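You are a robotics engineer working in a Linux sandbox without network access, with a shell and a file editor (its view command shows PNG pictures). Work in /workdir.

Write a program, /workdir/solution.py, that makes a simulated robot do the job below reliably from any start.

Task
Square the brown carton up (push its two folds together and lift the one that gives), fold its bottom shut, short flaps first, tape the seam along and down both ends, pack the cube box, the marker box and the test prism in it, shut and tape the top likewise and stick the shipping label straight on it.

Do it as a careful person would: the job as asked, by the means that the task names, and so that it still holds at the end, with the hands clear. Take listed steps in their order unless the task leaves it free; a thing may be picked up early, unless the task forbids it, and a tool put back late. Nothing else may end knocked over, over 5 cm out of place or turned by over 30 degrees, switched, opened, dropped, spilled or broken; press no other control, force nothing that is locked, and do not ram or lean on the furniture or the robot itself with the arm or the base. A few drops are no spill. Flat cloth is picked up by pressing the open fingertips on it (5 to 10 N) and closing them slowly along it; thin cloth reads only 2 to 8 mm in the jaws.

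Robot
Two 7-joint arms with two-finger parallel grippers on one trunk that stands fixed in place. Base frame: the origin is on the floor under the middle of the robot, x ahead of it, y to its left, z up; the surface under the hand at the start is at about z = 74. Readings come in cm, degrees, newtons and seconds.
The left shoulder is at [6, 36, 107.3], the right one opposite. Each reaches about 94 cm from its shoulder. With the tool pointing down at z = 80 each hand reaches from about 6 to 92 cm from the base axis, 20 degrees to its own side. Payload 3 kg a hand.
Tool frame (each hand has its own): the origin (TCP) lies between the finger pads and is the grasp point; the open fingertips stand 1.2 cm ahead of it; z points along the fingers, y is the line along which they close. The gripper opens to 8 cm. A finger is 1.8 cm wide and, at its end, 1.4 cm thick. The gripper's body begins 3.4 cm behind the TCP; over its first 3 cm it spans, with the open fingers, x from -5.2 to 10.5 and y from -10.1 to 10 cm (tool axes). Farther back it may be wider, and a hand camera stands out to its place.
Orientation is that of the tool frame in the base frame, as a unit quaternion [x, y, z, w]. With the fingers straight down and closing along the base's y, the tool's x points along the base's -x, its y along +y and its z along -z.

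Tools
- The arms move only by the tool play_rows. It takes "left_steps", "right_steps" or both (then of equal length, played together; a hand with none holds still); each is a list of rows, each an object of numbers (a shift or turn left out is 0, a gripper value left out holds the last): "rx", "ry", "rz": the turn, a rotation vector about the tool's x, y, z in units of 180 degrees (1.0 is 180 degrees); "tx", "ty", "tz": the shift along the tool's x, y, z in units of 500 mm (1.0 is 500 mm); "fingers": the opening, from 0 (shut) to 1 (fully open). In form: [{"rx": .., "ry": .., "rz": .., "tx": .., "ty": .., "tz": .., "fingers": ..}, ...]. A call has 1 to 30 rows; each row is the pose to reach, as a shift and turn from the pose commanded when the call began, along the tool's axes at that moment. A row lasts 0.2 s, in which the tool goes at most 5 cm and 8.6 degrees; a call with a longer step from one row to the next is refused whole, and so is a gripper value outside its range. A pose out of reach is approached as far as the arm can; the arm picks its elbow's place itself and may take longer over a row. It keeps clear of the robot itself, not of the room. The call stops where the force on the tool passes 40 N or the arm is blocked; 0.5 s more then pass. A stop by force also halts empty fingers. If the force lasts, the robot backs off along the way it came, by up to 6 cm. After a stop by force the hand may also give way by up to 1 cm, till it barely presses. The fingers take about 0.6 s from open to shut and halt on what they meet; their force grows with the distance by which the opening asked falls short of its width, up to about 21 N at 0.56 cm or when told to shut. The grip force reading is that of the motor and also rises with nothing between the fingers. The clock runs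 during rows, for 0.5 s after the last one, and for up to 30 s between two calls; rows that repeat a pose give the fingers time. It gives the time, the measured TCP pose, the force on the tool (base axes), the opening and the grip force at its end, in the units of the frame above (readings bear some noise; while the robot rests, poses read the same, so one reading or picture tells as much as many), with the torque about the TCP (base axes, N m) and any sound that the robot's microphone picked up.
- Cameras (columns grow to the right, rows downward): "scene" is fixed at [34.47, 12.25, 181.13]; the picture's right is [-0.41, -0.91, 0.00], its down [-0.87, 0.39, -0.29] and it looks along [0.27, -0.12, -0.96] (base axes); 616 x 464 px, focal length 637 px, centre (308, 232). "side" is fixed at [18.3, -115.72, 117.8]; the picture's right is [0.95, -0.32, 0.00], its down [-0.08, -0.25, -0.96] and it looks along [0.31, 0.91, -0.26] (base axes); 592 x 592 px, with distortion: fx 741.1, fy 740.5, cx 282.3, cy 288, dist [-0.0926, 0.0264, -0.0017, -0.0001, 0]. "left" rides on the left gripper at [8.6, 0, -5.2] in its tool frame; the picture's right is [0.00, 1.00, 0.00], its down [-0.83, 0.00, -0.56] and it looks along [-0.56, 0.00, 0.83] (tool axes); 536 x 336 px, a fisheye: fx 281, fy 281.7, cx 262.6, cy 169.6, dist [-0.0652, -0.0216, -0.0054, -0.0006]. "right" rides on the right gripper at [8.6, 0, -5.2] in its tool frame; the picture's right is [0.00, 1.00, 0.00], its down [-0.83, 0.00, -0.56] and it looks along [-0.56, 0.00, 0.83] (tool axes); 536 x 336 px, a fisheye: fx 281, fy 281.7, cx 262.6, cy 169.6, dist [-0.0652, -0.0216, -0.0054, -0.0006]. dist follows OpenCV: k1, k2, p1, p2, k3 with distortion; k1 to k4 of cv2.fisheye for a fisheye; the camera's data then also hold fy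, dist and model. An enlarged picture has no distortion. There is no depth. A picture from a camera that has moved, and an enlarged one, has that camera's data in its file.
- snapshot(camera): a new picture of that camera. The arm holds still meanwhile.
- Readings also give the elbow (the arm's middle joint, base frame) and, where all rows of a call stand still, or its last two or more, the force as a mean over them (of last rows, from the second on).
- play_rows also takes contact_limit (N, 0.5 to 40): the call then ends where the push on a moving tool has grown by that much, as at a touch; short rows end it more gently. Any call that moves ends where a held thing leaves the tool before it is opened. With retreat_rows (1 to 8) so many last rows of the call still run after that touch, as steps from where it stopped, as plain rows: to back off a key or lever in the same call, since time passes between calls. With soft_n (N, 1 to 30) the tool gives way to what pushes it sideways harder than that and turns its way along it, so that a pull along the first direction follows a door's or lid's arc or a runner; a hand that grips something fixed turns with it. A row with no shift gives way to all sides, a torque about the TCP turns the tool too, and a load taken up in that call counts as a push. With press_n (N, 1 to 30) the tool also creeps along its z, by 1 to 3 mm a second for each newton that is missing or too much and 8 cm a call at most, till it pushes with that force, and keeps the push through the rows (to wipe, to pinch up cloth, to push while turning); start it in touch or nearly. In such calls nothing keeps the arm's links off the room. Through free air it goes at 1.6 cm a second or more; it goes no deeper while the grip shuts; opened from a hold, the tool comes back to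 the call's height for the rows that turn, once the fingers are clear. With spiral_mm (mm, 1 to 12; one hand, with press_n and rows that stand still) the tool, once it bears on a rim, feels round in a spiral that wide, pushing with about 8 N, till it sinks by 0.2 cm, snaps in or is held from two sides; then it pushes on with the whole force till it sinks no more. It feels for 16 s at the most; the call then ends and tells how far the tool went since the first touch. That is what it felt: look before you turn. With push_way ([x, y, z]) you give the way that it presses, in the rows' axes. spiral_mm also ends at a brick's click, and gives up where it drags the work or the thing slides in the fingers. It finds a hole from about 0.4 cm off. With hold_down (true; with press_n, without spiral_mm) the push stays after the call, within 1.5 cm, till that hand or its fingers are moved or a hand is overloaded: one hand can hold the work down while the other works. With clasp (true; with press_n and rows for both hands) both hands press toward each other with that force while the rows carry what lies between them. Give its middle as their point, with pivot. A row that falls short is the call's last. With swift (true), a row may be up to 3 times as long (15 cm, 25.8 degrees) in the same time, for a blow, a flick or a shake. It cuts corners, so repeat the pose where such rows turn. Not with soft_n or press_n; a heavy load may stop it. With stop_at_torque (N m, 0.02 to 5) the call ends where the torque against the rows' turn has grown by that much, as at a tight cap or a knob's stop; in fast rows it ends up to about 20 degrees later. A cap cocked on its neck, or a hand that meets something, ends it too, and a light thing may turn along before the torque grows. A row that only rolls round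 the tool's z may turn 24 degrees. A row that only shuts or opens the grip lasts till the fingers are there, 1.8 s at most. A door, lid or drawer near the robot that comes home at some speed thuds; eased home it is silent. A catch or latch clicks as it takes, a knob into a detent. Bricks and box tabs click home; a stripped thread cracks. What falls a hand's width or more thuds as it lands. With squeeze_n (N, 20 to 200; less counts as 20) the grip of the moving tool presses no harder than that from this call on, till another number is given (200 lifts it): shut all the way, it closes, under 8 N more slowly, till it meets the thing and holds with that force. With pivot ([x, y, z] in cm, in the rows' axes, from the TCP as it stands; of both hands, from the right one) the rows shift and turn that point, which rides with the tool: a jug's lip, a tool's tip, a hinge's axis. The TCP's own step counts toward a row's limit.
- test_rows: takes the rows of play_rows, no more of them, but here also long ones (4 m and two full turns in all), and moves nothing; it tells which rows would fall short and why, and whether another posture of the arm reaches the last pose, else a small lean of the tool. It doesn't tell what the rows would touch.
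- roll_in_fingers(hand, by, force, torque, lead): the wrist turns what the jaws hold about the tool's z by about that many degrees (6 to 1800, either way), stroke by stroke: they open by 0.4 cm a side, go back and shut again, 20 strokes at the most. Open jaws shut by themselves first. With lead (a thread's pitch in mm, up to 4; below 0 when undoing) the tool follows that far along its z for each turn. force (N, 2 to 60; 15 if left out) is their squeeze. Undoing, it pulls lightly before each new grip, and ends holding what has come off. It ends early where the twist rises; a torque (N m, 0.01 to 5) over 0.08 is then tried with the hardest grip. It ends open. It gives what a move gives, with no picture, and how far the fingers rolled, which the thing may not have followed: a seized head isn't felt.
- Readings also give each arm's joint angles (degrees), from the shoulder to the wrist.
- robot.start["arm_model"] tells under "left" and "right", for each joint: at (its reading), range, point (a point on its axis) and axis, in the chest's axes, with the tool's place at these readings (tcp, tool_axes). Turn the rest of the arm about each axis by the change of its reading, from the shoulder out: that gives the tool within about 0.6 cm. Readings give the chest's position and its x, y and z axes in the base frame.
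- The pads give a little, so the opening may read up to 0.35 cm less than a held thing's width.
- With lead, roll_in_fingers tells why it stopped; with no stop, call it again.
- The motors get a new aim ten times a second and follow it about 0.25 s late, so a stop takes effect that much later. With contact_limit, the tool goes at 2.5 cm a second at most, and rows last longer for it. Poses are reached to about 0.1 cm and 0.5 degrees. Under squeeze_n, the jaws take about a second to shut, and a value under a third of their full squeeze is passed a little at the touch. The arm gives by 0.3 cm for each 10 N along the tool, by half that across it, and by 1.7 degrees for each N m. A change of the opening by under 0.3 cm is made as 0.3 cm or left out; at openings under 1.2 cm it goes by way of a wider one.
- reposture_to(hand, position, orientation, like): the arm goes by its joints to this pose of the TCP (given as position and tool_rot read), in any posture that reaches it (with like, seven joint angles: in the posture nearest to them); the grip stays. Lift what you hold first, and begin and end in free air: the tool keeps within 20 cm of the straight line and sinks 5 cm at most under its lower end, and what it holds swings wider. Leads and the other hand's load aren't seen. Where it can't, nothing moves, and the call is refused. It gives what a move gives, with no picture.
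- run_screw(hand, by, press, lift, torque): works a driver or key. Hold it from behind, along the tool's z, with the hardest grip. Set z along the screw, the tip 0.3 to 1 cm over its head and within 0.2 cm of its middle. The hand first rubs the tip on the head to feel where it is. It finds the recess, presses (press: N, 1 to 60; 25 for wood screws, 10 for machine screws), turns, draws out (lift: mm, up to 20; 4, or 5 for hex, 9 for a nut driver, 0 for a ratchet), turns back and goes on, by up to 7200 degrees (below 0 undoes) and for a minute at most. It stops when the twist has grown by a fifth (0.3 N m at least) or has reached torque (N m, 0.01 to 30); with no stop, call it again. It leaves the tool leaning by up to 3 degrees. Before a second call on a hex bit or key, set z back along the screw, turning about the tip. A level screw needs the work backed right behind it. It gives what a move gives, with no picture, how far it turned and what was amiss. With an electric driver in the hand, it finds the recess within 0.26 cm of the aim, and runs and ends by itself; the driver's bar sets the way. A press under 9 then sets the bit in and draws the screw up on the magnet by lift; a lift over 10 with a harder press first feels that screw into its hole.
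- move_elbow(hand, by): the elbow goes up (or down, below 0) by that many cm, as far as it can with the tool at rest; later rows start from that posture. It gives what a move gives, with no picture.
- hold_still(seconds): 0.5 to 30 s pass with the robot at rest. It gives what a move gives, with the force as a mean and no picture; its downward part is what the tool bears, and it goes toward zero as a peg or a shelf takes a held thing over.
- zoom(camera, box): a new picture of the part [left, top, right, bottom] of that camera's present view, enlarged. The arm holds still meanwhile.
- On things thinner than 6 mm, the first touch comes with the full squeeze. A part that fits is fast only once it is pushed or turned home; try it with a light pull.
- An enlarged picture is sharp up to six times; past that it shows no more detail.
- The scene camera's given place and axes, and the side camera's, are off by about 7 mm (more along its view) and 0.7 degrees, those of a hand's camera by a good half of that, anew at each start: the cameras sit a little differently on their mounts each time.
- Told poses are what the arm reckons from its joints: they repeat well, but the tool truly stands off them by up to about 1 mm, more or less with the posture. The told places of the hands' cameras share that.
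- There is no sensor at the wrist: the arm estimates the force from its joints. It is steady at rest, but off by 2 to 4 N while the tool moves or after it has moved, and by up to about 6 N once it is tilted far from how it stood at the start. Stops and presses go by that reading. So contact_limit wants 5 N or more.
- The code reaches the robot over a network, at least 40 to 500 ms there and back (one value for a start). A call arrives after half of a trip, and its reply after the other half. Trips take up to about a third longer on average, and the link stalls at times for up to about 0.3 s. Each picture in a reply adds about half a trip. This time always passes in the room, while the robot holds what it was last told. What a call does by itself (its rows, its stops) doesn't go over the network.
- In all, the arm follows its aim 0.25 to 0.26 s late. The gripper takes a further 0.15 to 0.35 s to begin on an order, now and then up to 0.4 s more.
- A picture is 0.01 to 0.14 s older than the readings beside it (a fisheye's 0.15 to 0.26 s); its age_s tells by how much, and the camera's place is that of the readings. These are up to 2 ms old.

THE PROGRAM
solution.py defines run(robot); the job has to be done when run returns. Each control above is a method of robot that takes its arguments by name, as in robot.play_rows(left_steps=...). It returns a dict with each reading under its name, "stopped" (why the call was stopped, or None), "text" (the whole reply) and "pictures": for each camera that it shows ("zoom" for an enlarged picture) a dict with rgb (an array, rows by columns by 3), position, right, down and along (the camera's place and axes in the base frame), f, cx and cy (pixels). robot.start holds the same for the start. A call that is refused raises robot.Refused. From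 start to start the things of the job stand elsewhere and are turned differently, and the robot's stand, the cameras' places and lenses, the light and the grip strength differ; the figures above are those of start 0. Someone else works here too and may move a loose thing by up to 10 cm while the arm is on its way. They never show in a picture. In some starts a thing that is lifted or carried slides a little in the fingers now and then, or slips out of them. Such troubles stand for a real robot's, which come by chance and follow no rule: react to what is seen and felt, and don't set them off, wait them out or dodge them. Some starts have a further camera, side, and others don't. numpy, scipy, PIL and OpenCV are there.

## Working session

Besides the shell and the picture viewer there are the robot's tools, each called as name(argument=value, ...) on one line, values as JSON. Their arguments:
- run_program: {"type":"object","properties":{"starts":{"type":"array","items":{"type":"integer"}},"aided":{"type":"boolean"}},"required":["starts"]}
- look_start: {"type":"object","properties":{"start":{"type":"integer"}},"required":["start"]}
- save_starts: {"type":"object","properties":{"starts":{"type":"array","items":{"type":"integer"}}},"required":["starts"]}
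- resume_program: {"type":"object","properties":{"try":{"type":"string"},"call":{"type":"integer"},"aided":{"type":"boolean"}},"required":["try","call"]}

Start 0 reads:
time: 0.0
left_position: [56.55, 37.62, 107.22]
left_tool_rot: [0.001, 1.0, 0.0, 0.001]
left_force: [0.0, 0.0, 0.0]
left_torque: [0.0, 0.0, 0.0]
left_grip_width: 8.0
left_gripper_force: 0.1
left_joint angles: [-0.3, -7.1, -1.4, 126.6, -0.2, 60.3, -1.7]
left_elbow: [10.32, 36.2, 139.69]
right_position: [54.99, -16.85, 103.8]
right_tool_rot: [0.0, 1.0, 0.0, 0.0]
right_force: [0.0, 0.0, 0.0]
right_torque: [0.0, 0.0, 0.0]
right_grip_width: 8.0
right_gripper_force: 0.1
right_joint angles: [15.8, -1.7, 5.5, 125.6, 0.2, 56.1, 21.1]
right_elbow: [12.8, -33.3, 139.09]
chest position: [0.01, 0.0, 107.31]
chest axes: [[1.0, 0.0004, 0.0], [-0.0004, 1.0, 0.0], [0.0, 0.0, 1.0]]
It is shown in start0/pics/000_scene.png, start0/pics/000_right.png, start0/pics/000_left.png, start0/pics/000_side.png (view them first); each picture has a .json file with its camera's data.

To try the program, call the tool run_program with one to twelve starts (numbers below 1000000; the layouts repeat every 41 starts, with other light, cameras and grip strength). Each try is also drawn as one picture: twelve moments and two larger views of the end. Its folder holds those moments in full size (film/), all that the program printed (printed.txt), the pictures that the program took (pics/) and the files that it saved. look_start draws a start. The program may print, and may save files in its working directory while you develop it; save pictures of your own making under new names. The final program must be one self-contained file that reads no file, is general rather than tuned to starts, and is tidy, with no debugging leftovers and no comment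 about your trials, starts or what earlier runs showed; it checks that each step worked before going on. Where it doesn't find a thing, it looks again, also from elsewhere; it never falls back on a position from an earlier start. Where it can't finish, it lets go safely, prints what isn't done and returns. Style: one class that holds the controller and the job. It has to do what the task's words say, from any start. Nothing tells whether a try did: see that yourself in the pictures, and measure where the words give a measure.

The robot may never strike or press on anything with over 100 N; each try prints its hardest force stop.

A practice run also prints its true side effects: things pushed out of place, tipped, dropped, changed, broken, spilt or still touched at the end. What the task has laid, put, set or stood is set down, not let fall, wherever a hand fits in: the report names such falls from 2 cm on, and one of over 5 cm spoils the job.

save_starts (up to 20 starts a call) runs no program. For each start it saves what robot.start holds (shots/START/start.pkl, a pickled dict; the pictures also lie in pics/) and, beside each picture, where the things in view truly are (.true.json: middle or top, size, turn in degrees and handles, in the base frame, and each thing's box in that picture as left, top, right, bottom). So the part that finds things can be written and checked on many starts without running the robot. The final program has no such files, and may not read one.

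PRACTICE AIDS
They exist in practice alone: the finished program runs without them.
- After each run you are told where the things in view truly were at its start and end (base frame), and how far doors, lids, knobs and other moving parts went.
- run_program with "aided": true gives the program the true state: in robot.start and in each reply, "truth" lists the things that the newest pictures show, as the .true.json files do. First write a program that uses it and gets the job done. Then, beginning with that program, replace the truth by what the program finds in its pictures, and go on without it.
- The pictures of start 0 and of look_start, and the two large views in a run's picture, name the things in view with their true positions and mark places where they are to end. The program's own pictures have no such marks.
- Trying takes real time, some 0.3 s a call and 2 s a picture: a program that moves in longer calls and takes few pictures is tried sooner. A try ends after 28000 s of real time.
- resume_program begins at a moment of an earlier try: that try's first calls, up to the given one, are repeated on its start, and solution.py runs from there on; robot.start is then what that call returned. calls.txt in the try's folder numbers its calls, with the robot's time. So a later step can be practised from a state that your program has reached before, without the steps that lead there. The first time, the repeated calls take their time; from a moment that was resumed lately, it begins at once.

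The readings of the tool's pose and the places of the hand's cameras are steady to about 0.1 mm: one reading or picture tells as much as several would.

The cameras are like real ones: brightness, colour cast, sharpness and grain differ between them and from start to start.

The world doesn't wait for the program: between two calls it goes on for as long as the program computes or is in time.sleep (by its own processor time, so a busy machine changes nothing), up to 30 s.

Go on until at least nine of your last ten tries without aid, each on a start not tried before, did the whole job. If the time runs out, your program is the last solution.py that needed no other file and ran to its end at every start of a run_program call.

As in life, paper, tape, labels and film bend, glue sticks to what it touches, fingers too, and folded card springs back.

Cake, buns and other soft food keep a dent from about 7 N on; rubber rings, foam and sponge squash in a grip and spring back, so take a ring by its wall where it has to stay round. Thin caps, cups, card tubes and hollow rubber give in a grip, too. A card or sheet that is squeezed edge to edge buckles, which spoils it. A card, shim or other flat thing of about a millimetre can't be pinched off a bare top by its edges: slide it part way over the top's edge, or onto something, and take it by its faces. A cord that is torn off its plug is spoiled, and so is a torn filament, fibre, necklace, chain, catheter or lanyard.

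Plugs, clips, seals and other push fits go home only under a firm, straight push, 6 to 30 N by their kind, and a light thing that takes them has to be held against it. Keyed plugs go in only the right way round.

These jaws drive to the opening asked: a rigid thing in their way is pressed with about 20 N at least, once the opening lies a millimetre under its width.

```bash
cd /workdir && ls -laR . | head -50 && nproc && free -g && python3 -c "import cv2, scipy, numpy; print(cv2.__version__, scipy.__version__, numpy.__version__)"
```

```text
.:
total 16
drwxr-xr-x  4 agent agent 4096 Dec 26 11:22 .
drwxr-xr-x 22 root  root  4096 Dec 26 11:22 ..
drwxr-xr-x  2 agent agent 4096 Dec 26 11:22 pics
drwxr-xr-x  3 agent agent 4096 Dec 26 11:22 start0

./pics:
total 8
drwxr-xr-x 2 agent agent 4096 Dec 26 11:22 .
drwxr-xr-x 4 agent agent 4096 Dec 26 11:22 ..

./start0:
total 12
drwxr-xr-x 3 agent agent 4096 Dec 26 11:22 .
drwxr-xr-x 4 agent agent 4096 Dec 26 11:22 ..
drwxr-xr-x 2 agent agent 4096 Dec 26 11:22 pics

./start0/pics:
total 1308
drwxr-xr-x 2 agent agent   4096 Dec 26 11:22 .
drwxr-xr-x 3 agent agent   4096 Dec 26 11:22 ..
-rw-r--r-- 1 agent agent    272 Jan  1  1970 000_left.json
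-rw-r--r-- 1 agent agent 227197 Jan  1  1970 000_left.png
-rw-r--r-- 1 agent agent    273 Jan  1  1970 000_right.json
-rw-r--r-- 1 agent agent 247539 Jan  1  1970 000_right.png
-rw-r--r-- 1 agent agent    196 Jan  1  1970 000_scene.json
-rw-r--r-- 1 agent agent 386295 Jan  1  1970 000_scene.png
-rw-r--r-- 1 agent agent    274 Jan  1  1970 000_side.json
-rw-r--r-- 1 agent agent 443726 Jan  1  1970 000_side.png
2
               total        used        free      shared  buff/cache   available
Mem:               3           0           3           0           0           3
Swap:              0           0           0
4.12.0 1.16.1 2.3.5
```

View /workdir/start0/pics/000_scene.png

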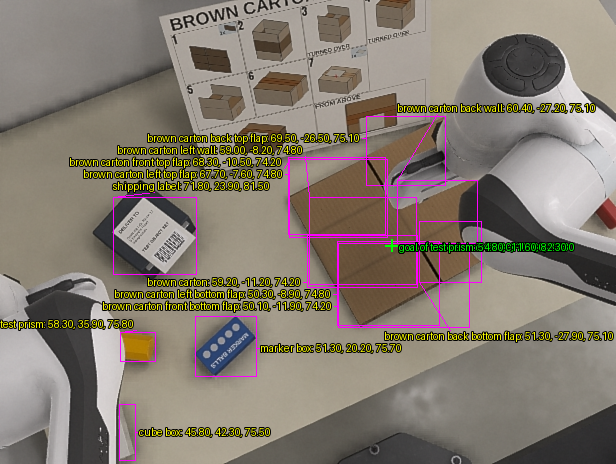

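View /workdir/start0/pics/000_right.png

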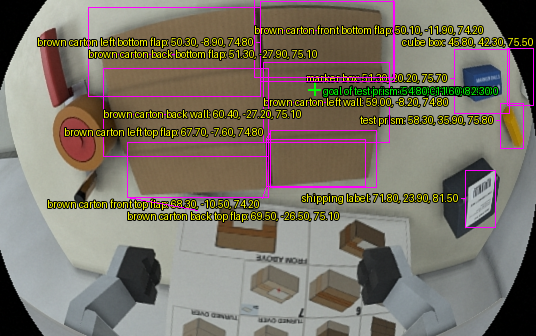

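View /workdir/start0/pics/000_left.png

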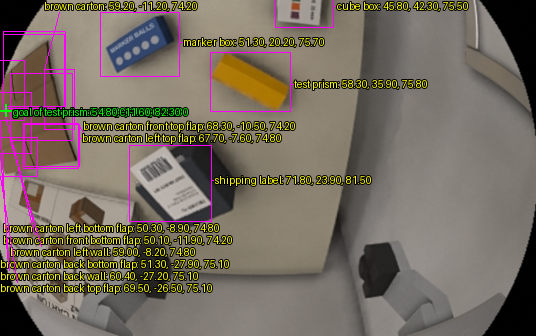

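View /workdir/start0/pics/000_side.png

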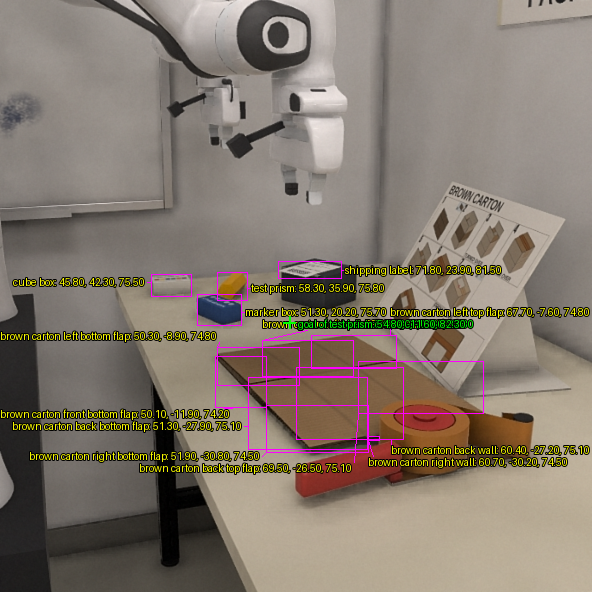

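save_starts(starts=[0,1,2,3,4,5,6,7,8,9,10,11,12,13,14,15,16,17,18,19])

```text
shots/0: start.pkl, pics/000_scene.true.json, pics/000_right.true.json, pics/000_left.true.json, pics/000_side.true.json
shots/1: start.pkl, pics/000_scene.true.json, pics/000_right.true.json, pics/000_left.true.json, pics/000_side.true.json
shots/2: start.pkl, pics/000_scene.true.json, pics/000_right.true.json, pics/000_left.true.json, pics/000_side.true.json
shots/3: start.pkl, pics/000_scene.true.json, pics/000_right.true.json, pics/000_left.true.json, pics/000_side.true.json
shots/4: start.pkl, pics/000_scene.true.json, pics/000_right.true.json, pics/000_left.true.json, pics/000_side.true.json
shots/5: start.pkl, pics/000_scene.true.json, pics/000_right.true.json, pics/000_left.true.json, pics/000_side.true.json
shots/6: start.pkl, pics/000_scene.true.json, pics/000_right.true.json, pics/000_left.true.json, pics/000_side.true.json
shots/7: start.pkl, pics/000_scene.true.json, pics/000_right.true.json, pics/000_left.true.json, pics/000_side.true.json
shots/8: start.pkl, pics/000_scene.true.json, pics/000_right.true.json, pics/000_left.true.json, pics/000_side.true.json
shots/9: start.pkl, pics/000_scene.true.json, pics/000_right.true.json, pics/000_left.true.json, pics/000_side.true.json
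shots/10: start.pkl, pics/000_scene.true.json, pics/000_right.true.json, pics/000_left.true.json, pics/000_side.true.json
shots/11: start.pkl, pics/000_scene.true.json, pics/000_right.true.json, pics/000_left.true.json, pics/000_side.true.json
shots/12: start.pkl, pics/000_scene.true.json, pics/000_right.true.json, pics/000_left.true.json, pics/000_side.true.json
shots/13: start.pkl, pics/000_scene.true.json, pics/000_right.true.json, pics/000_left.true.json, pics/000_side.true.json
shots/14: start.pkl, pics/000_scene.true.json, pics/000_right.true.json, pics/000_left.true.json, pics/000_side.true.json
shots/15: start.pkl, pics/000_scene.true.json, pics/000_right.true.json, pics/000_left.true.json, pics/000_side.true.json
shots/16: start.pkl, pics/000_scene.true.json, pics/000_right.true.json, pics/000_left.true.json, pics/000_side.true.json
shots/17: start.pkl, pics/000_scene.true.json, pics/000_right.true.json, pics/000_left.true.json, pics/000_side.true.json
shots/18: start.pkl, pics/000_scene.true.json, pics/000_right.true.json, pics/000_left.true.json, pics/000_side.true.json
shots/19: start.pkl, pics/000_scene.true.json, pics/000_right.true.json, pics/000_left.true.json, pics/000_side.true.json
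```

```bash
cd /workdir && cat start0/pics/*.json; ls -R | head -80
```

```text
{"position": [47.91, 37.66, 112.36], "right": [0.0006, 1.0, 0.0007], "down": [0.8259, -0.0009, 0.5638], "along": [0.5638, 0.0003, -0.8259], "f": 281.0, "cx": 262.6, "cy": 169.6, "fy": 281.7, "dist": [-0.0652, -0.0216, -0.0054, -0.0006], "model": "fisheye", "age_s": 0.244}{"position": [46.31, -16.78, 109.08], "right": [-0.0014, 1.0, 0.0004], "down": [0.8275, 0.0009, 0.5615], "along": [0.5615, 0.0012, -0.8275], "f": 281.0, "cx": 262.6, "cy": 169.6, "fy": 281.7, "dist": [-0.0652, -0.0216, -0.0054, -0.0006], "model": "fisheye", "age_s": 0.157}{"position": [34.47, 12.25, 181.13], "right": [-0.4059, -0.9139, 0.0], "down": [-0.8732, 0.3879, -0.295], "along": [0.2696, -0.1198, -0.9555], "f": 637.4, "cx": 308.0, "cy": 232.0, "age_s": 0.066}{"position": [18.3, -115.72, 117.8], "right": [0.9471, -0.3208, 0.0], "down": [-0.0841, -0.2483, -0.965], "along": [0.3096, 0.914, -0.2621], "f": 741.1, "cx": 282.3, "cy": 288.0, "fy": 740.5, "dist": [-0.0926, 0.0264, -0.0017, -0.0001, 0], "model": "radial", "age_s": 0.086}.:
pics
shots
start0

./pics:

./shots:
0
1
10
11
12
13
14
15
16
17
18
19
2
3
4
5
6
7
8
9

./shots/0:
pics
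start.pkl

./shots/0/pics:
000_left.json
000_left.png
000_left.true.json
000_right.json
000_right.png
000_right.true.json
000_scene.json
000_scene.png
000_scene.true.json
000_side.json
000_side.png
000_side.true.json

./shots/1:
pics
start.pkl

./shots/1/pics:
000_left.json
000_left.png
000_left.true.json
000_right.json
000_right.png
000_right.true.json
000_scene.json
000_scene.png
000_scene.true.json
000_side.json
000_side.png
000_side.true.json

./shots/10:
pics
start.pkl

./shots/10/pics:
000_left.json
000_left.png
000_left.true.json
000_right.json
000_right.png
000_right.true.json
000_scene.json
000_scene.png
000_scene.true.json
000_side.json
```

```bash
cd /workdir && cat shots/0/pics/000_scene.true.json; echo; echo; cat shots/0/pics/000_side.true.json; python3 -c "
import pickle
d=pickle.load(open('shots/0/start.pkl','rb'))
for k,v in d.items():
    if k!='pictures': print(k, ':', v)
for k,v in d['pictures'].items(): print(k,{a:(b if a!='rgb' else b.shape) for a,b in v.items()})
"; for i in $(seq 0 19); do ls shots/$i/pics | grep -c side; done | tr '\n' ' '
```

```text
{"time_s": 0.0, "things": [{"name": "brown carton", "centre": [59.2, -11.2, 74.2], "size": [22.0, 10.1, 0.4], "yaw": -86.0, "tilt": 0, "foot_top_z": [74.0, 74.3], "box": [307, 235, 417, 287]}, {"name": "cube box", "centre": [45.8, 42.3, 75.5], "size": [8.2, 5.4, 3.0], "yaw": -3.0, "tilt": 0, "foot_top_z": [74.0, 77.0], "box": [119, 404, 135, 460]}, {"name": "brown carton inside", "top": [54.8, -11.6, 82.3], "size": [20.8, 14.8], "yaw": -86.0}, {"name": "marker box", "centre": [51.3, 20.2, 75.7], "size": [9.0, 4.6, 3.4], "yaw": 110.0, "tilt": 0, "foot_top_z": [74.0, 77.4], "box": [195, 316, 256, 376]}, {"name": "test prism", "centre": [58.3, 35.9, 75.8], "size": [4.2, 10.0, 3.6], "yaw": 150.0, "tilt":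 0, "foot_top_z": [74.0, 77.6], "box": [120, 332, 155, 361]}, {"name": "shipping label", "centre": [71.8, 23.9, 81.5], "size": [7.6, 11.4, 0.0], "yaw": -61.0, "tilt": 0, "foot_top_z": [81.4, 81.6], "box": [113, 197, 196, 274]}, {"name": "brown carton left bottom flap", "centre": [50.3, -8.9, 74.8], "handles": [[47.3, -11.7, 74.9]], "moves": "turns", "axis": [0.08, -1.0, 0.03], "pivot": [54.3, -8.6, 74.8], "now": 0.0, "shut_open": [90.0, 0.0], "box": [337, 241, 439, 325]}, {"name": "brown carton front bottom flap", "centre": [50.1, -11.9, 74.2], "handles": [[46.6, -8.6, 74.2]], "moves": "turns", "axis": [-0.08, 1.0, 0.0], "pivot": [54.2, -11.6, 74.2], "now": 0.0, "shut_open": [90.0, 0.0], "box": [338, 243, 469, 327]}, {"name": "brown carton left wall", "centre": [59.0, -8.2, 74.8], "moves": "turns", "axis": [-1.0, -0.08, 0.0], "pivot": [59.6, -16.2, 74.9], "now": 2.0, "shut_open": [90.0, 0.0], "box": [309, 197, 416, 284]}, {"name": "brown carton back bottom flap", "centre": [51.3, -27.9, 75.1], "handles": [[48.4, -31.7, 75.1]], "moves": "turns", "axis": [0.08, -1.0, 0.0], "pivot": [55.4, -27.6, 75.1], "now": 0.0, "shut_open": [90.0, 0.0], "box": [419, 221, 481, 282]}, {"name": "brown carton back wall", "centre": [60.4, -27.2, 75.1], "moves": "turns", "axis": [-1.0, -0.08, 0.0], "pivot": [61.3, -38.1, 74.9], "now": 178.0, "shut_open": [90.0, 0.0], "box": [397, 180, 477, 243]}, {"name": "brown carton right bottom flap", "centre": [51.9, -30.8, 74.5], "handles": [[48.5, -28.5, 74.4]], "moves": "turns", "axis": [-0.08, 1.0, -0.03], "pivot": [56.0, -30.5, 74.5], "now": -0.0, "shut_open": [90.0, 0.0]}, {"name": "brown carton right wall", "centre": [60.7, -30.2, 74.5], "moves": "turns", "axis": [-1.0, -0.08, 0.0], "pivot": [60.1, -22.2, 74.3], "now": 2.0, "shut_open": [90.0, 0.0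]}, {"name": "brown carton left top flap", "centre": [67.7, -7.6, 74.8], "handles": [[70.9, -7.3, 74.8]], "moves": "turns", "axis": [-0.08, 1.0, -0.03], "pivot": [63.7, -7.9, 74.8], "now": 0.0, "shut_open": [90.0, 0.0], "box": [289, 159, 387, 237]}, {"name": "brown carton front top flap", "centre": [68.3, -10.5, 74.2], "handles": [[71.5, -10.3, 74.2]], "moves": "turns", "axis": [0.08, -1.0, 0.0], "pivot": [64.3, -10.8, 74.2], "now": 0.0, "shut_open": [90.0, 0.0], "box": [288, 157, 385, 234]}, {"name": "brown carton back top flap", "centre": [69.5, -26.5, 75.1], "handles": [[72.8, -26.2, 75.1]], "moves": "turns", "axis": [-0.08, 1.0, 0.0], "pivot": [65.5, -26.8, 75.1], "now": 0.0, "shut_open": [90.0, 0.0], "box": [366, 116, 445, 185]}]}

{"time_s": 0.0, "things": [{"name": "brown carton", "centre": [59.2, -11.2, 74.2], "size": [22.0, 10.1, 0.4], "yaw": -86.0, "tilt": 0, "foot_top_z": [74.0, 74.3]}, {"name": "cube box", "centre": [45.8, 42.3, 75.5], "size": [8.2, 5.4, 3.0], "yaw": -3.0, "tilt": 0, "foot_top_z": [74.0, 77.0], "box": [151, 274, 191, 296]}, {"name": "brown carton inside", "top": [54.8, -11.6, 82.3], "size": [20.8, 14.8], "yaw": -86.0}, {"name": "marker box", "centre": [51.3, 20.2, 75.7], "size": [9.0, 4.6, 3.4], "yaw": 110.0, "tilt": 0, "foot_top_z": [74.0, 77.4], "box": [197, 294, 241, 325]}, {"name": "test prism", "centre": [58.3, 35.9, 75.8], "size": [4.2, 10.0, 3.6], "yaw": 150.0, "tilt": 0, "foot_top_z": [74.0, 77.6], "box": [217, 272, 247, 300]}, {"name": "shipping label", "centre": [71.8, 23.9, 81.5], "size": [7.6, 11.4, 0.0], "yaw": -61.0, "tilt": 0, "foot_top_z": [81.4, 81.6], "box": [278, 261, 341, 278]}, {"name": "brown carton left bottom flap", "centre": [50.3, -8.9, 74.8], "handles": [[47.3, -11.7, 74.9]], "moves": "turns", "axis": [0.08, -1.0, 0.03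], "pivot": [54.3, -8.6, 74.8], "now": 0.0, "shut_open": [90.0, 0.0], "box": [217, 347, 299, 385]}, {"name": "brown carton front bottom flap", "centre": [50.1, -11.9, 74.2], "handles": [[46.6, -8.6, 74.2]], "moves": "turns", "axis": [-0.08, 1.0, 0.0], "pivot": [54.2, -11.6, 74.2], "now": 0.0, "shut_open": [90.0, 0.0], "box": [215, 356, 266, 407]}, {"name": "brown carton left wall", "centre": [59.0, -8.2, 74.8], "moves": "turns", "axis": [-1.0, -0.08, 0.0], "pivot": [59.6, -16.2, 74.9], "now": 2.0, "shut_open": [90.0, 0.0], "box": [262, 340, 353, 376]}, {"name": "brown carton back bottom flap", "centre": [51.3, -27.9, 75.1], "handles": [[48.4, -31.7, 75.1]], "moves": "turns", "axis": [0.08, -1.0, 0.0], "pivot": [55.4, -27.6, 75.1], "now": 0.0, "shut_open": [90.0, 0.0], "box": [248, 377, 367, 449]}, {"name": "brown carton back wall", "centre": [60.4, -27.2, 75.1], "moves": "turns", "axis": [-1.0, -0.08, 0.0], "pivot": [61.3, -38.1, 74.9], "now": 178.0, "shut_open": [90.0, 0.0], "box": [296, 367, 403, 439]}, {"name": "brown carton right bottom flap", "centre": [51.9, -30.8, 74.5], "handles": [[48.5, -28.5, 74.4]], "moves": "turns", "axis": [-0.08, 1.0, -0.03], "pivot": [56.0, -30.5, 74.5], "now": -0.0, "shut_open": [90.0, 0.0], "box": [266, 405, 368, 452]}, {"name": "brown carton right wall", "centre": [60.7, -30.2, 74.5], "moves": "turns", "axis": [-1.0, -0.08, 0.0], "pivot": [60.1, -22.2, 74.3], "now": 2.0, "shut_open": [90.0, 0.0], "box": [368, 436, 379, 440]}, {"name": "brown carton left top flap", "centre": [67.7, -7.6, 74.8], "handles": [[70.9, -7.3, 74.8]], "moves": "turns", "axis": [-0.08, 1.0, -0.03], "pivot": [63.7, -7.9, 74.8], "now": 0.0, "shut_open": [90.0, 0.0], "box": [311, 335, 396, 368]}, {"name": "brown carton front top flap", "centre": [68.3, -10.5, 74.2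], "handles": [[71.5, -10.3, 74.2]], "moves": "turns", "axis": [0.08, -1.0, 0.0], "pivot": [64.3, -10.8, 74.2], "now": 0.0, "shut_open": [90.0, 0.0]}, {"name": "brown carton back top flap", "centre": [69.5, -26.5, 75.1], "handles": [[72.8, -26.2, 75.1]], "moves": "turns", "axis": [-0.08, 1.0, 0.0], "pivot": [65.5, -26.8, 75.1], "now": 0.0, "shut_open": [90.0, 0.0], "box": [358, 361, 483, 413]}]}stopped : None
text : time: 0.0
left_position: [56.55, 37.62, 107.22]
left_tool_rot: [0.001, 1.0, 0.0, 0.001]
left_force: [0.0, 0.0, 0.0]
left_torque: [0.0, 0.0, 0.0]
left_grip_width: 8.0
left_gripper_force: 0.1
left_joint angles: [-0.3, -7.1, -1.4, 126.6, -0.2, 60.3, -1.7]
left_elbow: [10.32, 36.2, 139.69]
right_position: [54.99, -16.85, 103.8]
right_tool_rot: [0.0, 1.0, 0.0, 0.0]
right_force: [0.0, 0.0, 0.0]
right_torque: [0.0, 0.0, 0.0]
right_grip_width: 8.0
right_gripper_force: 0.1
right_joint angles: [15.8, -1.7, 5.5, 125.6, 0.2, 56.1, 21.1]
right_elbow: [12.8, -33.3, 139.09]
chest position: [0.01, 0.0, 107.31]
chest axes: [[1.0, 0.0004, 0.0], [-0.0004, 1.0, 0.0], [0.0, 0.0, 1.0]]
time : 0.0
left_position : [56.55, 37.62, 107.22]
left_tool_rot : [0.001, 1.0, 0.0, 0.001]
left_force : [0.0, 0.0, 0.0]
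left_torque : [0.0, 0.0, 0.0]
left_grip_width : 8.0
left_gripper_force : 0.1
left_joint angles : [-0.3, -7.1, -1.4, 126.6, -0.2, 60.3, -1.7]
left_elbow : [10.32, 36.2, 139.69]
right_position : [54.99, -16.85, 103.8]
right_tool_rot : [0.0, 1.0, 0.0, 0.0]
right_force : [0.0, 0.0, 0.0]
right_torque : [0.0, 0.0, 0.0]
right_grip_width : 8.0
right_gripper_force : 0.1
right_joint angles : [15.8, -1.7, 5.5, 125.6, 0.2, 56.1, 21.1]
right_elbow : [12.8, -33.3, 139.09]
chest position : [0.01, 0.0, 107.31]
chest axes : [[1.0, 0.0004, 0.0], [-0.0004, 1.0, 0.0], [0.0, 0.0, 1.0]]
arm_model : {'left': {'at': [-0.31, -7.1, -1.43, 126.65, -0.24, 60.35, -1.69], 'range': [[-164.0, 164.0], [-99.0, 99.0], [-164.0, 164.0], [6.0, 174.0], [-164.0, 164.0], [-33.0, 179.0], [-209.0, 119.0]], 'point': [[6.0, 36.0, 0.0], [6.0, 36.0, 0.0], [2.1, 35.98, 31.36], [10.28, 36.23, 32.38], [47.74, 37.33, 20.61], [47.74, 37.33, 20.61], [56.55, 37.58, 9.93]], 'axis': [[0.0, 0.0, -1.0], [-0.0054, 1.0, 0.0], [0.1236, 0.0007, -0.9923], [-0.0302, 0.9995, -0.0031], [-0.8696, -0.0248, 0.4932], [-0.0281, 0.9996, 0.0006], [-0.0017, -0.0006, 1.0]], 'slides': [False, False, False, False, False, False, False], 'tcp': [56.57, 37.59, -0.07], 'tool_axes': [[-1.0, 0.0014, -0.0017], [0.0014, 1.0, 0.0006], [0.0017, 0.0006, -1.0]]}, 'right': {'at': [15.77, -1.66, 5.5, 125.62, 0.24, 56.06, 21.12], 'range': [[-164.0, 164.0], [-99.0, 99.0], [-164.0, 164.0], [6.0, 174.0], [-164.0, 164.0], [-33.0, 179.0], [-209.0, 119.0]], 'point': [[6.0, -36.0, 0.0], [6.0, -36.0, 0.0], [5.12, -36.25, 31.59], [12.8, -33.26, 31.83], [46.79, -20.07, 17.21], [46.79, -20.07, 17.21], [54.99, -16.89, 6.51]], 'axis': [[0.0, 0.0, 1.0], [-0.2718, 0.9624, 0.0], [-0.0279, -0.0079, 0.9996], [-0.3628, 0.9319, -0.0028], [0.7734, 0.2995, -0.5587], [-0.3607, 0.9327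, 0.0006], [-0.0007, 0.0004, -1.0]], 'slides': [False, False, False, False, False, False, False], 'tcp': [54.98, -16.89, -3.49], 'tool_axes': [[-1.0, -0.0004, 0.0007], [-0.0004, 1.0, 0.0004], [-0.0007, 0.0004, -1.0]]}}
scene {'position': array([ 34.47,  12.25, 181.13]), 'right': array([-0.4059, -0.9139,  0.    ]), 'down': array([-0.8732,  0.3879, -0.295 ]), 'along': array([ 0.2696, -0.1198, -0.9555]), 'f': 637.4, 'cx': 308.0, 'cy': 232.0, 'age_s': 0.066, 'rgb': (464, 616, 3)}
right {'position': array([ 46.31, -16.78, 109.08]), 'right': array([-1.4e-03,  1.0e+00,  4.0e-04]), 'down': array([0.8275, 0.0009, 0.5615]), 'along': array([ 0.5615,  0.0012, -0.8275]), 'f': 281.0, 'cx': 262.6, 'cy': 169.6, 'fy': 281.7, 'dist': array([-0.0652, -0.0216, -0.0054, -0.0006]), 'model': 'fisheye', 'age_s': 0.157, 'rgb': (336, 536, 3)}
left {'position': array([ 47.91,  37.66, 112.36]), 'right': array([6.e-04, 1.e+00, 7.e-04]), 'down': array([ 0.8259, -0.0009,  0.5638]), 'along': array([ 5.638e-01,  3.000e-04, -8.259e-01]), 'f': 281.0, 'cx': 262.6, 'cy': 169.6, 'fy': 281.7, 'dist': array([-0.0652, -0.0216, -0.0054, -0.0006]), 'model': 'fisheye', 'age_s': 0.244, 'rgb': (336, 536, 3)}
side {'position': array([  18.3 , -115.72,  117.8 ]), 'right': array([ 0.9471, -0.3208,  0.    ]), 'down': array([-0.0841, -0.2483, -0.965 ]), 'along': array([ 0.3096,  0.914 , -0.2621]), 'f': 741.1, 'cx': 282.3, 'cy': 288.0, 'fy': 740.5, 'dist': array([-0.0926,  0.0264, -0.0017, -0.0001,  0.    ]), 'model': 'radial', 'age_s': 0.086, 'rgb': (592, 592, 3)}
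3 3 3 3 3 3 3 3 3 3 3 3 3 3 3 3 3 3 3 3 
```

save_starts(starts=[20,21,22,23,24,25,26,27,28,29,30,31,32,33,34,35,36,37,38,39])

```text
shots/20: start.pkl, pics/000_scene.true.json, pics/000_right.true.json, pics/000_left.true.json, pics/000_side.true.json
shots/21: start.pkl, pics/000_scene.true.json, pics/000_right.true.json, pics/000_left.true.json, pics/000_side.true.json
shots/22: start.pkl, pics/000_scene.true.json, pics/000_right.true.json, pics/000_left.true.json, pics/000_side.true.json
shots/23: start.pkl, pics/000_scene.true.json, pics/000_right.true.json, pics/000_left.true.json, pics/000_side.true.json
shots/24: start.pkl, pics/000_scene.true.json, pics/000_right.true.json, pics/000_left.true.json, pics/000_side.true.json
shots/25: start.pkl, pics/000_scene.true.json, pics/000_right.true.json, pics/000_left.true.json, pics/000_side.true.json
shots/26: start.pkl, pics/000_scene.true.json, pics/000_right.true.json, pics/000_left.true.json, pics/000_side.true.json
shots/27: start.pkl, pics/000_scene.true.json, pics/000_right.true.json, pics/000_left.true.json, pics/000_side.true.json
shots/28: start.pkl, pics/000_scene.true.json, pics/000_right.true.json, pics/000_left.true.json, pics/000_side.true.json
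shots/29: start.pkl, pics/000_scene.true.json, pics/000_right.true.json, pics/000_left.true.json, pics/000_side.true.json
shots/30: start.pkl, pics/000_scene.true.json, pics/000_right.true.json, pics/000_left.true.json, pics/000_side.true.json
shots/31: start.pkl, pics/000_scene.true.json, pics/000_right.true.json, pics/000_left.true.json, pics/000_side.true.json
shots/32: start.pkl, pics/000_scene.true.json, pics/000_right.true.json, pics/000_left.true.json, pics/000_side.true.json
shots/33: start.pkl, pics/000_scene.true.json, pics/000_right.true.json, pics/000_left.true.json, pics/000_side.true.json
shots/34: start.pkl, pics/000_scene.true.json, pics/000_right.true.json, pics/000_left.true.json, pics/000_side.true.json
shots/35: start.pkl, pics/000_scene.true.json, pics/000_right.true.json, pics/000_left.true.json, pics/000_side.true.json
shots/36: start.pkl, pics/000_scene.true.json, pics/000_right.true.json, pics/000_left.true.json, pics/000_side.true.json
shots/37: start.pkl, pics/000_scene.true.json, pics/000_right.true.json, pics/000_left.true.json, pics/000_side.true.json
shots/38: start.pkl, pics/000_scene.true.json, pics/000_right.true.json, pics/000_left.true.json, pics/000_side.true.json
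shots/39: start.pkl, pics/000_scene.true.json, pics/000_right.true.json, pics/000_left.true.json, pics/000_side.true.json
```

```bash
mkdir -p /workdir/v && cd /workdir && cat > mont.py <<'E'
import sys, cv2, numpy as np
def mont(files, cols, out, w=None, labels=None):
    ims=[cv2.imread(f) if isinstance(f,str) else f for f in files]
    h0,w0=ims[0].shape[:2]
    w=w or w0; h=int(h0*w/w0)
    o=[]
    for i,im in enumerate(ims):
        s=min(w/im.shape[1],h/im.shape[0])
        r=cv2.resize(im,(int(im.shape[1]*s),int(im.shape[0]*s)),interpolation=cv2.INTER_AREA if s<1 else cv2.INTER_CUBIC)
        c=np.zeros((h,w,3),np.uint8); c[:r.shape[0],:r.shape[1]]=r
        l=labels[i] if labels else (files[i][-28:] if isinstance(files[i],str) else str(i))
        cv2.putText(c,l,(3,14),0,0.45,(0,0,0),3);cv2.putText(c,l,(3,14),0,0.45,(0,255,255),1)
        o.append(c)
    while len(o)%cols: o.append(np.zeros_like(o[0]))
    cv2.imwrite(out,np.vstack([np.hstack(o[i:i+cols]) for i in range(0,len(o),cols)]))
if __name__=='__main__':
    mont(sys.argv[4:],int(sys.argv[2]),sys.argv[1],int(sys.argv[3]))
E
python3 mont.py v/a.png 4 480 $(for i in $(seq 0 11); do echo shots/$i/pics/000_scene.png; done)
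python3 - <<'E'
import json,glob,pickle
for i in range(40):
    T={}
    for f in glob.glob(f'shots/{i}/pics/*.true.json'):
        for t in json.load(open(f))['things']: T[t['name']]=t
    d=pickle.load(open(f'shots/{i}/start.pkl','rb'))
    s=f'{i:2d} '
    for n,t in T.items():
        if 'flap' in n or 'wall' in n: continue
        s+=f"{n[-8:]}:{t.get('centre',t.get('top'))}{t['size']}{t['yaw']:.0f} "
    if i<14: print(s.replace(', ',','))
E
```

```text
 0 n carton:[59.2,-11.2,74.2][22.0,10.1,0.4]-86 cube box:[45.8,42.3,75.5][8.2,5.4,3.0]-3 n inside:[54.8,-11.6,82.3][20.8,14.8]-86 rker box:[51.3,20.2,75.7][9.0,4.6,3.4]110 st prism:[58.3,35.9,75.8][4.2,10.0,3.6]150 ng label:[71.8,23.9,81.5][7.6,11.4,0.0]-61 
 1 n carton:[64.1,-9.6,74.2][22.0,10.1,0.4]-77 cube box:[60.9,10.4,75.5][8.2,5.4,3.0]113 n inside:[59.8,-10.7,82.3][20.8,14.8]-77 rker box:[77.4,16.1,75.7][9.0,4.6,3.4]-13 st prism:[61.5,29.4,75.8][4.2,10.0,3.6]125 ng label:[75.8,30.3,81.5][7.6,11.4,0.0]-108 tape gun:[74.6,-46.8,76.9][30.7,12.5,5.8]24 
 2 n carton:[50.3,-9.2,74.2][22.0,10.1,0.4]-108 cube box:[36.7,33.3,75.5][8.2,5.4,3.0]165 n inside:[46.1,-7.8,82.3][20.8,14.8]-108 rker box:[45.9,14.4,75.7][9.0,4.6,3.4]22 st prism:[33.2,14.3,75.8][4.2,10.0,3.6]-94 ng label:[58.0,20.0,81.5][7.6,11.4,0.0]-90 l feeder:[60.6,20.0,77.7][12.0,11.8,7.5]-90 
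 3 n carton:[63.9,-3.4,74.2][22.0,10.1,0.4]-103 cube box:[50.4,22.4,75.5][8.2,5.4,3.0]-137 n inside:[59.6,-2.4,82.3][20.8,14.8]-103 rker box:[62.3,21.8,75.7][9.0,4.6,3.4]10 st prism:[64.7,32.7,75.8][4.2,10.0,3.6]-98 ng label:[77.8,23.3,81.5][7.6,11.4,0.0]-125 
 4 n carton:[57.4,-10.2,74.2][22.0,10.1,0.4]-95 cube box:[47.9,9.3,75.5][8.2,5.4,3.0]-156 n inside:[53.0,-9.8,82.3][20.8,14.8]-95 rker box:[66.4,10.6,75.7][9.0,4.6,3.4]-156 st prism:[50.7,27.1,75.8][4.2,10.0,3.6]147 ng label:[72.4,24.2,81.5][7.6,11.4,0.0]-97 l feeder:[75.0,23.9,77.7][12.0,11.8,7.5]-97 tape gun:[59.5,-43.4,76.9][30.7,12.5,5.8]-18 
 5 n carton:[57.9,-16.7,74.2][22.0,10.1,0.4]-106 cube box:[51.6,9.0,75.5][8.2,5.4,3.0]46 n inside:[53.6,-15.4,82.3][20.8,14.8]-106 rker box:[62.2,37.2,75.7][9.0,4.6,3.4]-66 st prism:[52.4,21.8,75.8][4.2,10.0,3.6]83 ng label:[65.4,10.0,81.5][7.6,11.4,0.0]-70 l feeder:[67.8,10.9,77.7][12.0,11.8,7.5]-70 
 6 n carton:[61.9,-7.9,74.2][22.0,10.1,0.4]-78 cube box:[56.0,14.5,75.5][8.2,5.4,3.0]-105 n inside:[57.5,-8.8,82.3][20.8,14.8]-78 rker box:[67.7,10.6,75.7][9.0,4.6,3.4]166 st prism:[57.2,27.3,75.8][4.2,10.0,3.6]-102 ng label:[79.2,26.7,81.5][7.6,11.4,0.0]-127 l feeder:[81.3,25.2,77.7][12.0,11.8,7.5]-127 
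 7 n carton:[71.6,-15.6,74.2][22.0,10.1,0.4]-69 cube box:[57.1,12.4,75.5][8.2,5.4,3.0]123 n inside:[67.5,-17.2,82.3][20.8,14.8]-69 rker box:[71.5,9.9,75.7][9.0,4.6,3.4]-45 st prism:[68.3,27.1,75.8][4.2,10.0,3.6]138 ng label:[84.6,23.3,81.5][7.6,11.4,0.0]-109 l feeder:[87.1,22.4,77.7][12.0,11.8,7.5]-109 
 8 n carton:[65.5,-2.5,74.2][22.0,10.1,0.4]-79 cube box:[48.7,12.9,75.5][8.2,5.4,3.0]38 n inside:[61.1,-3.3,82.3][20.8,14.8]-79 rker box:[63.4,21.2,75.7][9.0,4.6,3.4]15 st prism:[52.7,30.3,75.8][4.2,10.0,3.6]-159 ng label:[75.9,18.3,81.5][7.6,11.4,0.0]-78 
 9 n carton:[58.7,-5.8,74.2][22.0,10.1,0.4]-72 cube box:[54.5,18.8,75.5][8.2,5.4,3.0]-22 n inside:[54.4,-7.2,82.3][20.8,14.8]-72 rker box:[70.9,33.2,75.7][9.0,4.6,3.4]43 st prism:[55.0,33.8,75.8][4.2,10.0,3.6]-29 ng label:[70.6,19.1,81.5][7.6,11.4,0.0]-126 l feeder:[72.7,17.6,77.7][12.0,11.8,7.5]-126 
10 n carton:[66.0,-8.2,74.2][22.0,10.1,0.4]-106 cube box:[49.8,18.8,75.5][8.2,5.4,3.0]70 n inside:[61.7,-7.0,82.3][20.8,14.8]-106 rker box:[67.4,18.0,75.7][9.0,4.6,3.4]10 st prism:[65.1,33.9,75.8][4.2,10.0,3.6]-64 ng label:[78.0,20.0,81.5][7.6,11.4,0.0]-90 
11 n carton:[61.9,-13.4,74.2][22.0,10.1,0.4]-105 cube box:[45.0,8.6,75.5][8.2,5.4,3.0]99 n inside:[57.6,-12.2,82.3][20.8,14.8]-105 rker box:[64.4,14.4,75.7][9.0,4.6,3.4]-58 st prism:[53.6,24.8,75.8][4.2,10.0,3.6]143 ng label:[63.1,27.4,81.5][7.6,11.4,0.0]-89 l feeder:[65.7,27.4,77.7][12.0,11.8,7.5]-89 leaflet:[86.2,-11.7,87.3][42.0,19.3,26.5]-97 
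12 n carton:[67.5,3.0,74.2][22.0,10.1,0.4]-90 cube box:[79.8,41.9,75.5][8.2,5.4,3.0]153 n inside:[63.0,3.0,82.3][20.8,14.8]-90 rker box:[83.8,18.6,75.7][9.0,4.6,3.4]168 st prism:[56.5,31.6,75.8][4.2,10.0,3.6]146 ng label:[83.0,30.0,81.5][7.6,11.4,0.0]-90 
13 n carton:[65.9,-8.1,74.2][22.0,10.1,0.4]-89 cube box:[52.3,23.2,75.5][8.2,5.4,3.0]-45 n inside:[61.4,-8.2,82.3][20.8,14.8]-89 rker box:[55.7,9.8,75.7][9.0,4.6,3.4]175 st prism:[65.2,29.1,75.8][4.2,10.0,3.6]-102 ng label:[76.5,28.0,81.5][7.6,11.4,0.0]-100 
```

View /workdir/v/a.png

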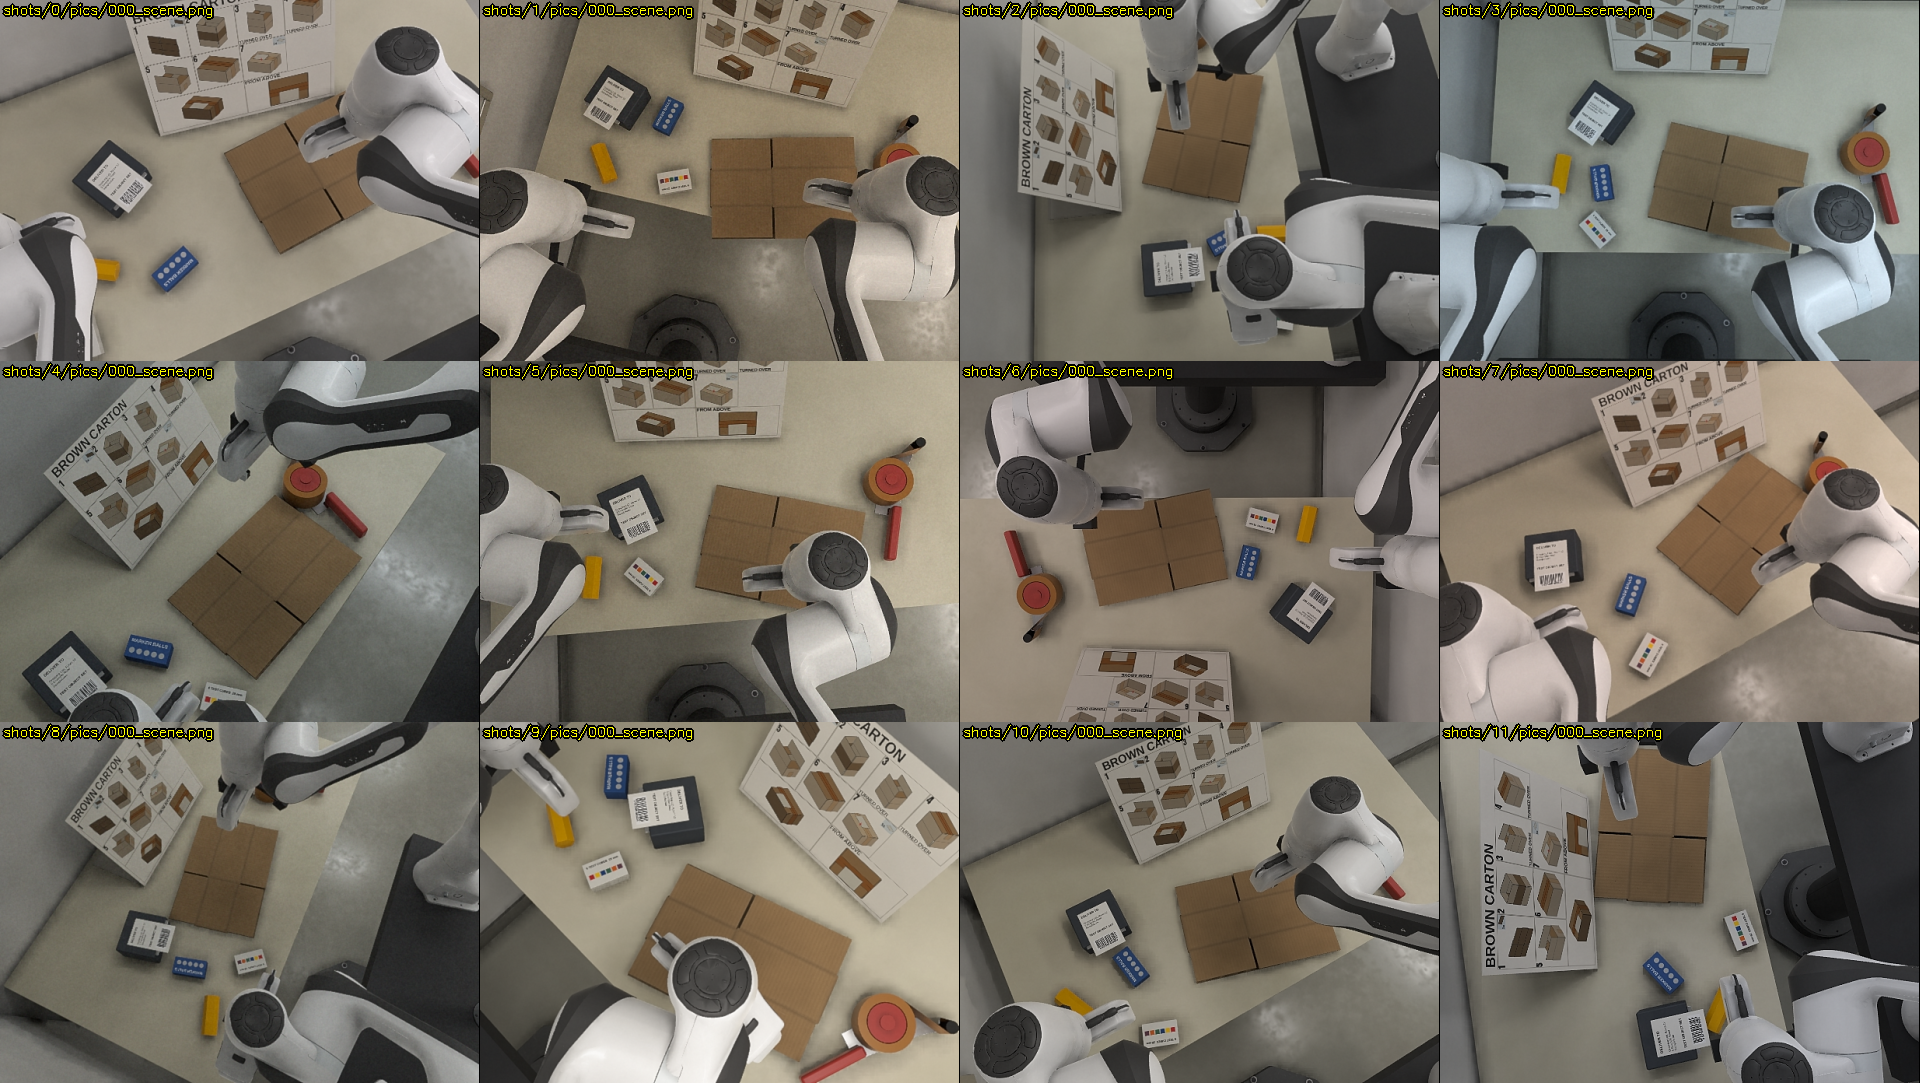

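```bash
cd /workdir && cat > solution.py <<'E'
import numpy as np, json
def run(robot):
    s=robot.start
    print(json.dumps(s.get('truth')))
    print([a for a in dir(robot) if not a.startswith('_')])
    r=robot.zoom(camera='side', box=[380,170,592,400])
    print(r['text'], {k:v for k,v in r['pictures']['zoom'].items() if k!='rgb'}, r['pictures']['zoom']['rgb'].shape)
    robot.zoom(camera='side', box=[280,370,550,520])
    robot.zoom(camera='side', box=[260,240,380,330])
    robot.zoom(camera='scene', box=[155,0,300,170])
    robot.zoom(camera='scene', box=[290,0,440,170])
    robot.zoom(camera='scene', box=[80,175,210,300])
    rows=[dict(ty=-0.07*(i+1), tx=-0.01*(i+1)) for i in range(9)]
    r=robot.play_rows(right_steps=rows)
    print(r['text'], r.keys(), r['pictures'].keys())
    robot.snapshot(camera='right')
    robot.zoom(camera='right', box=[150,0,400,200])
E
```

```text
(no output)
```

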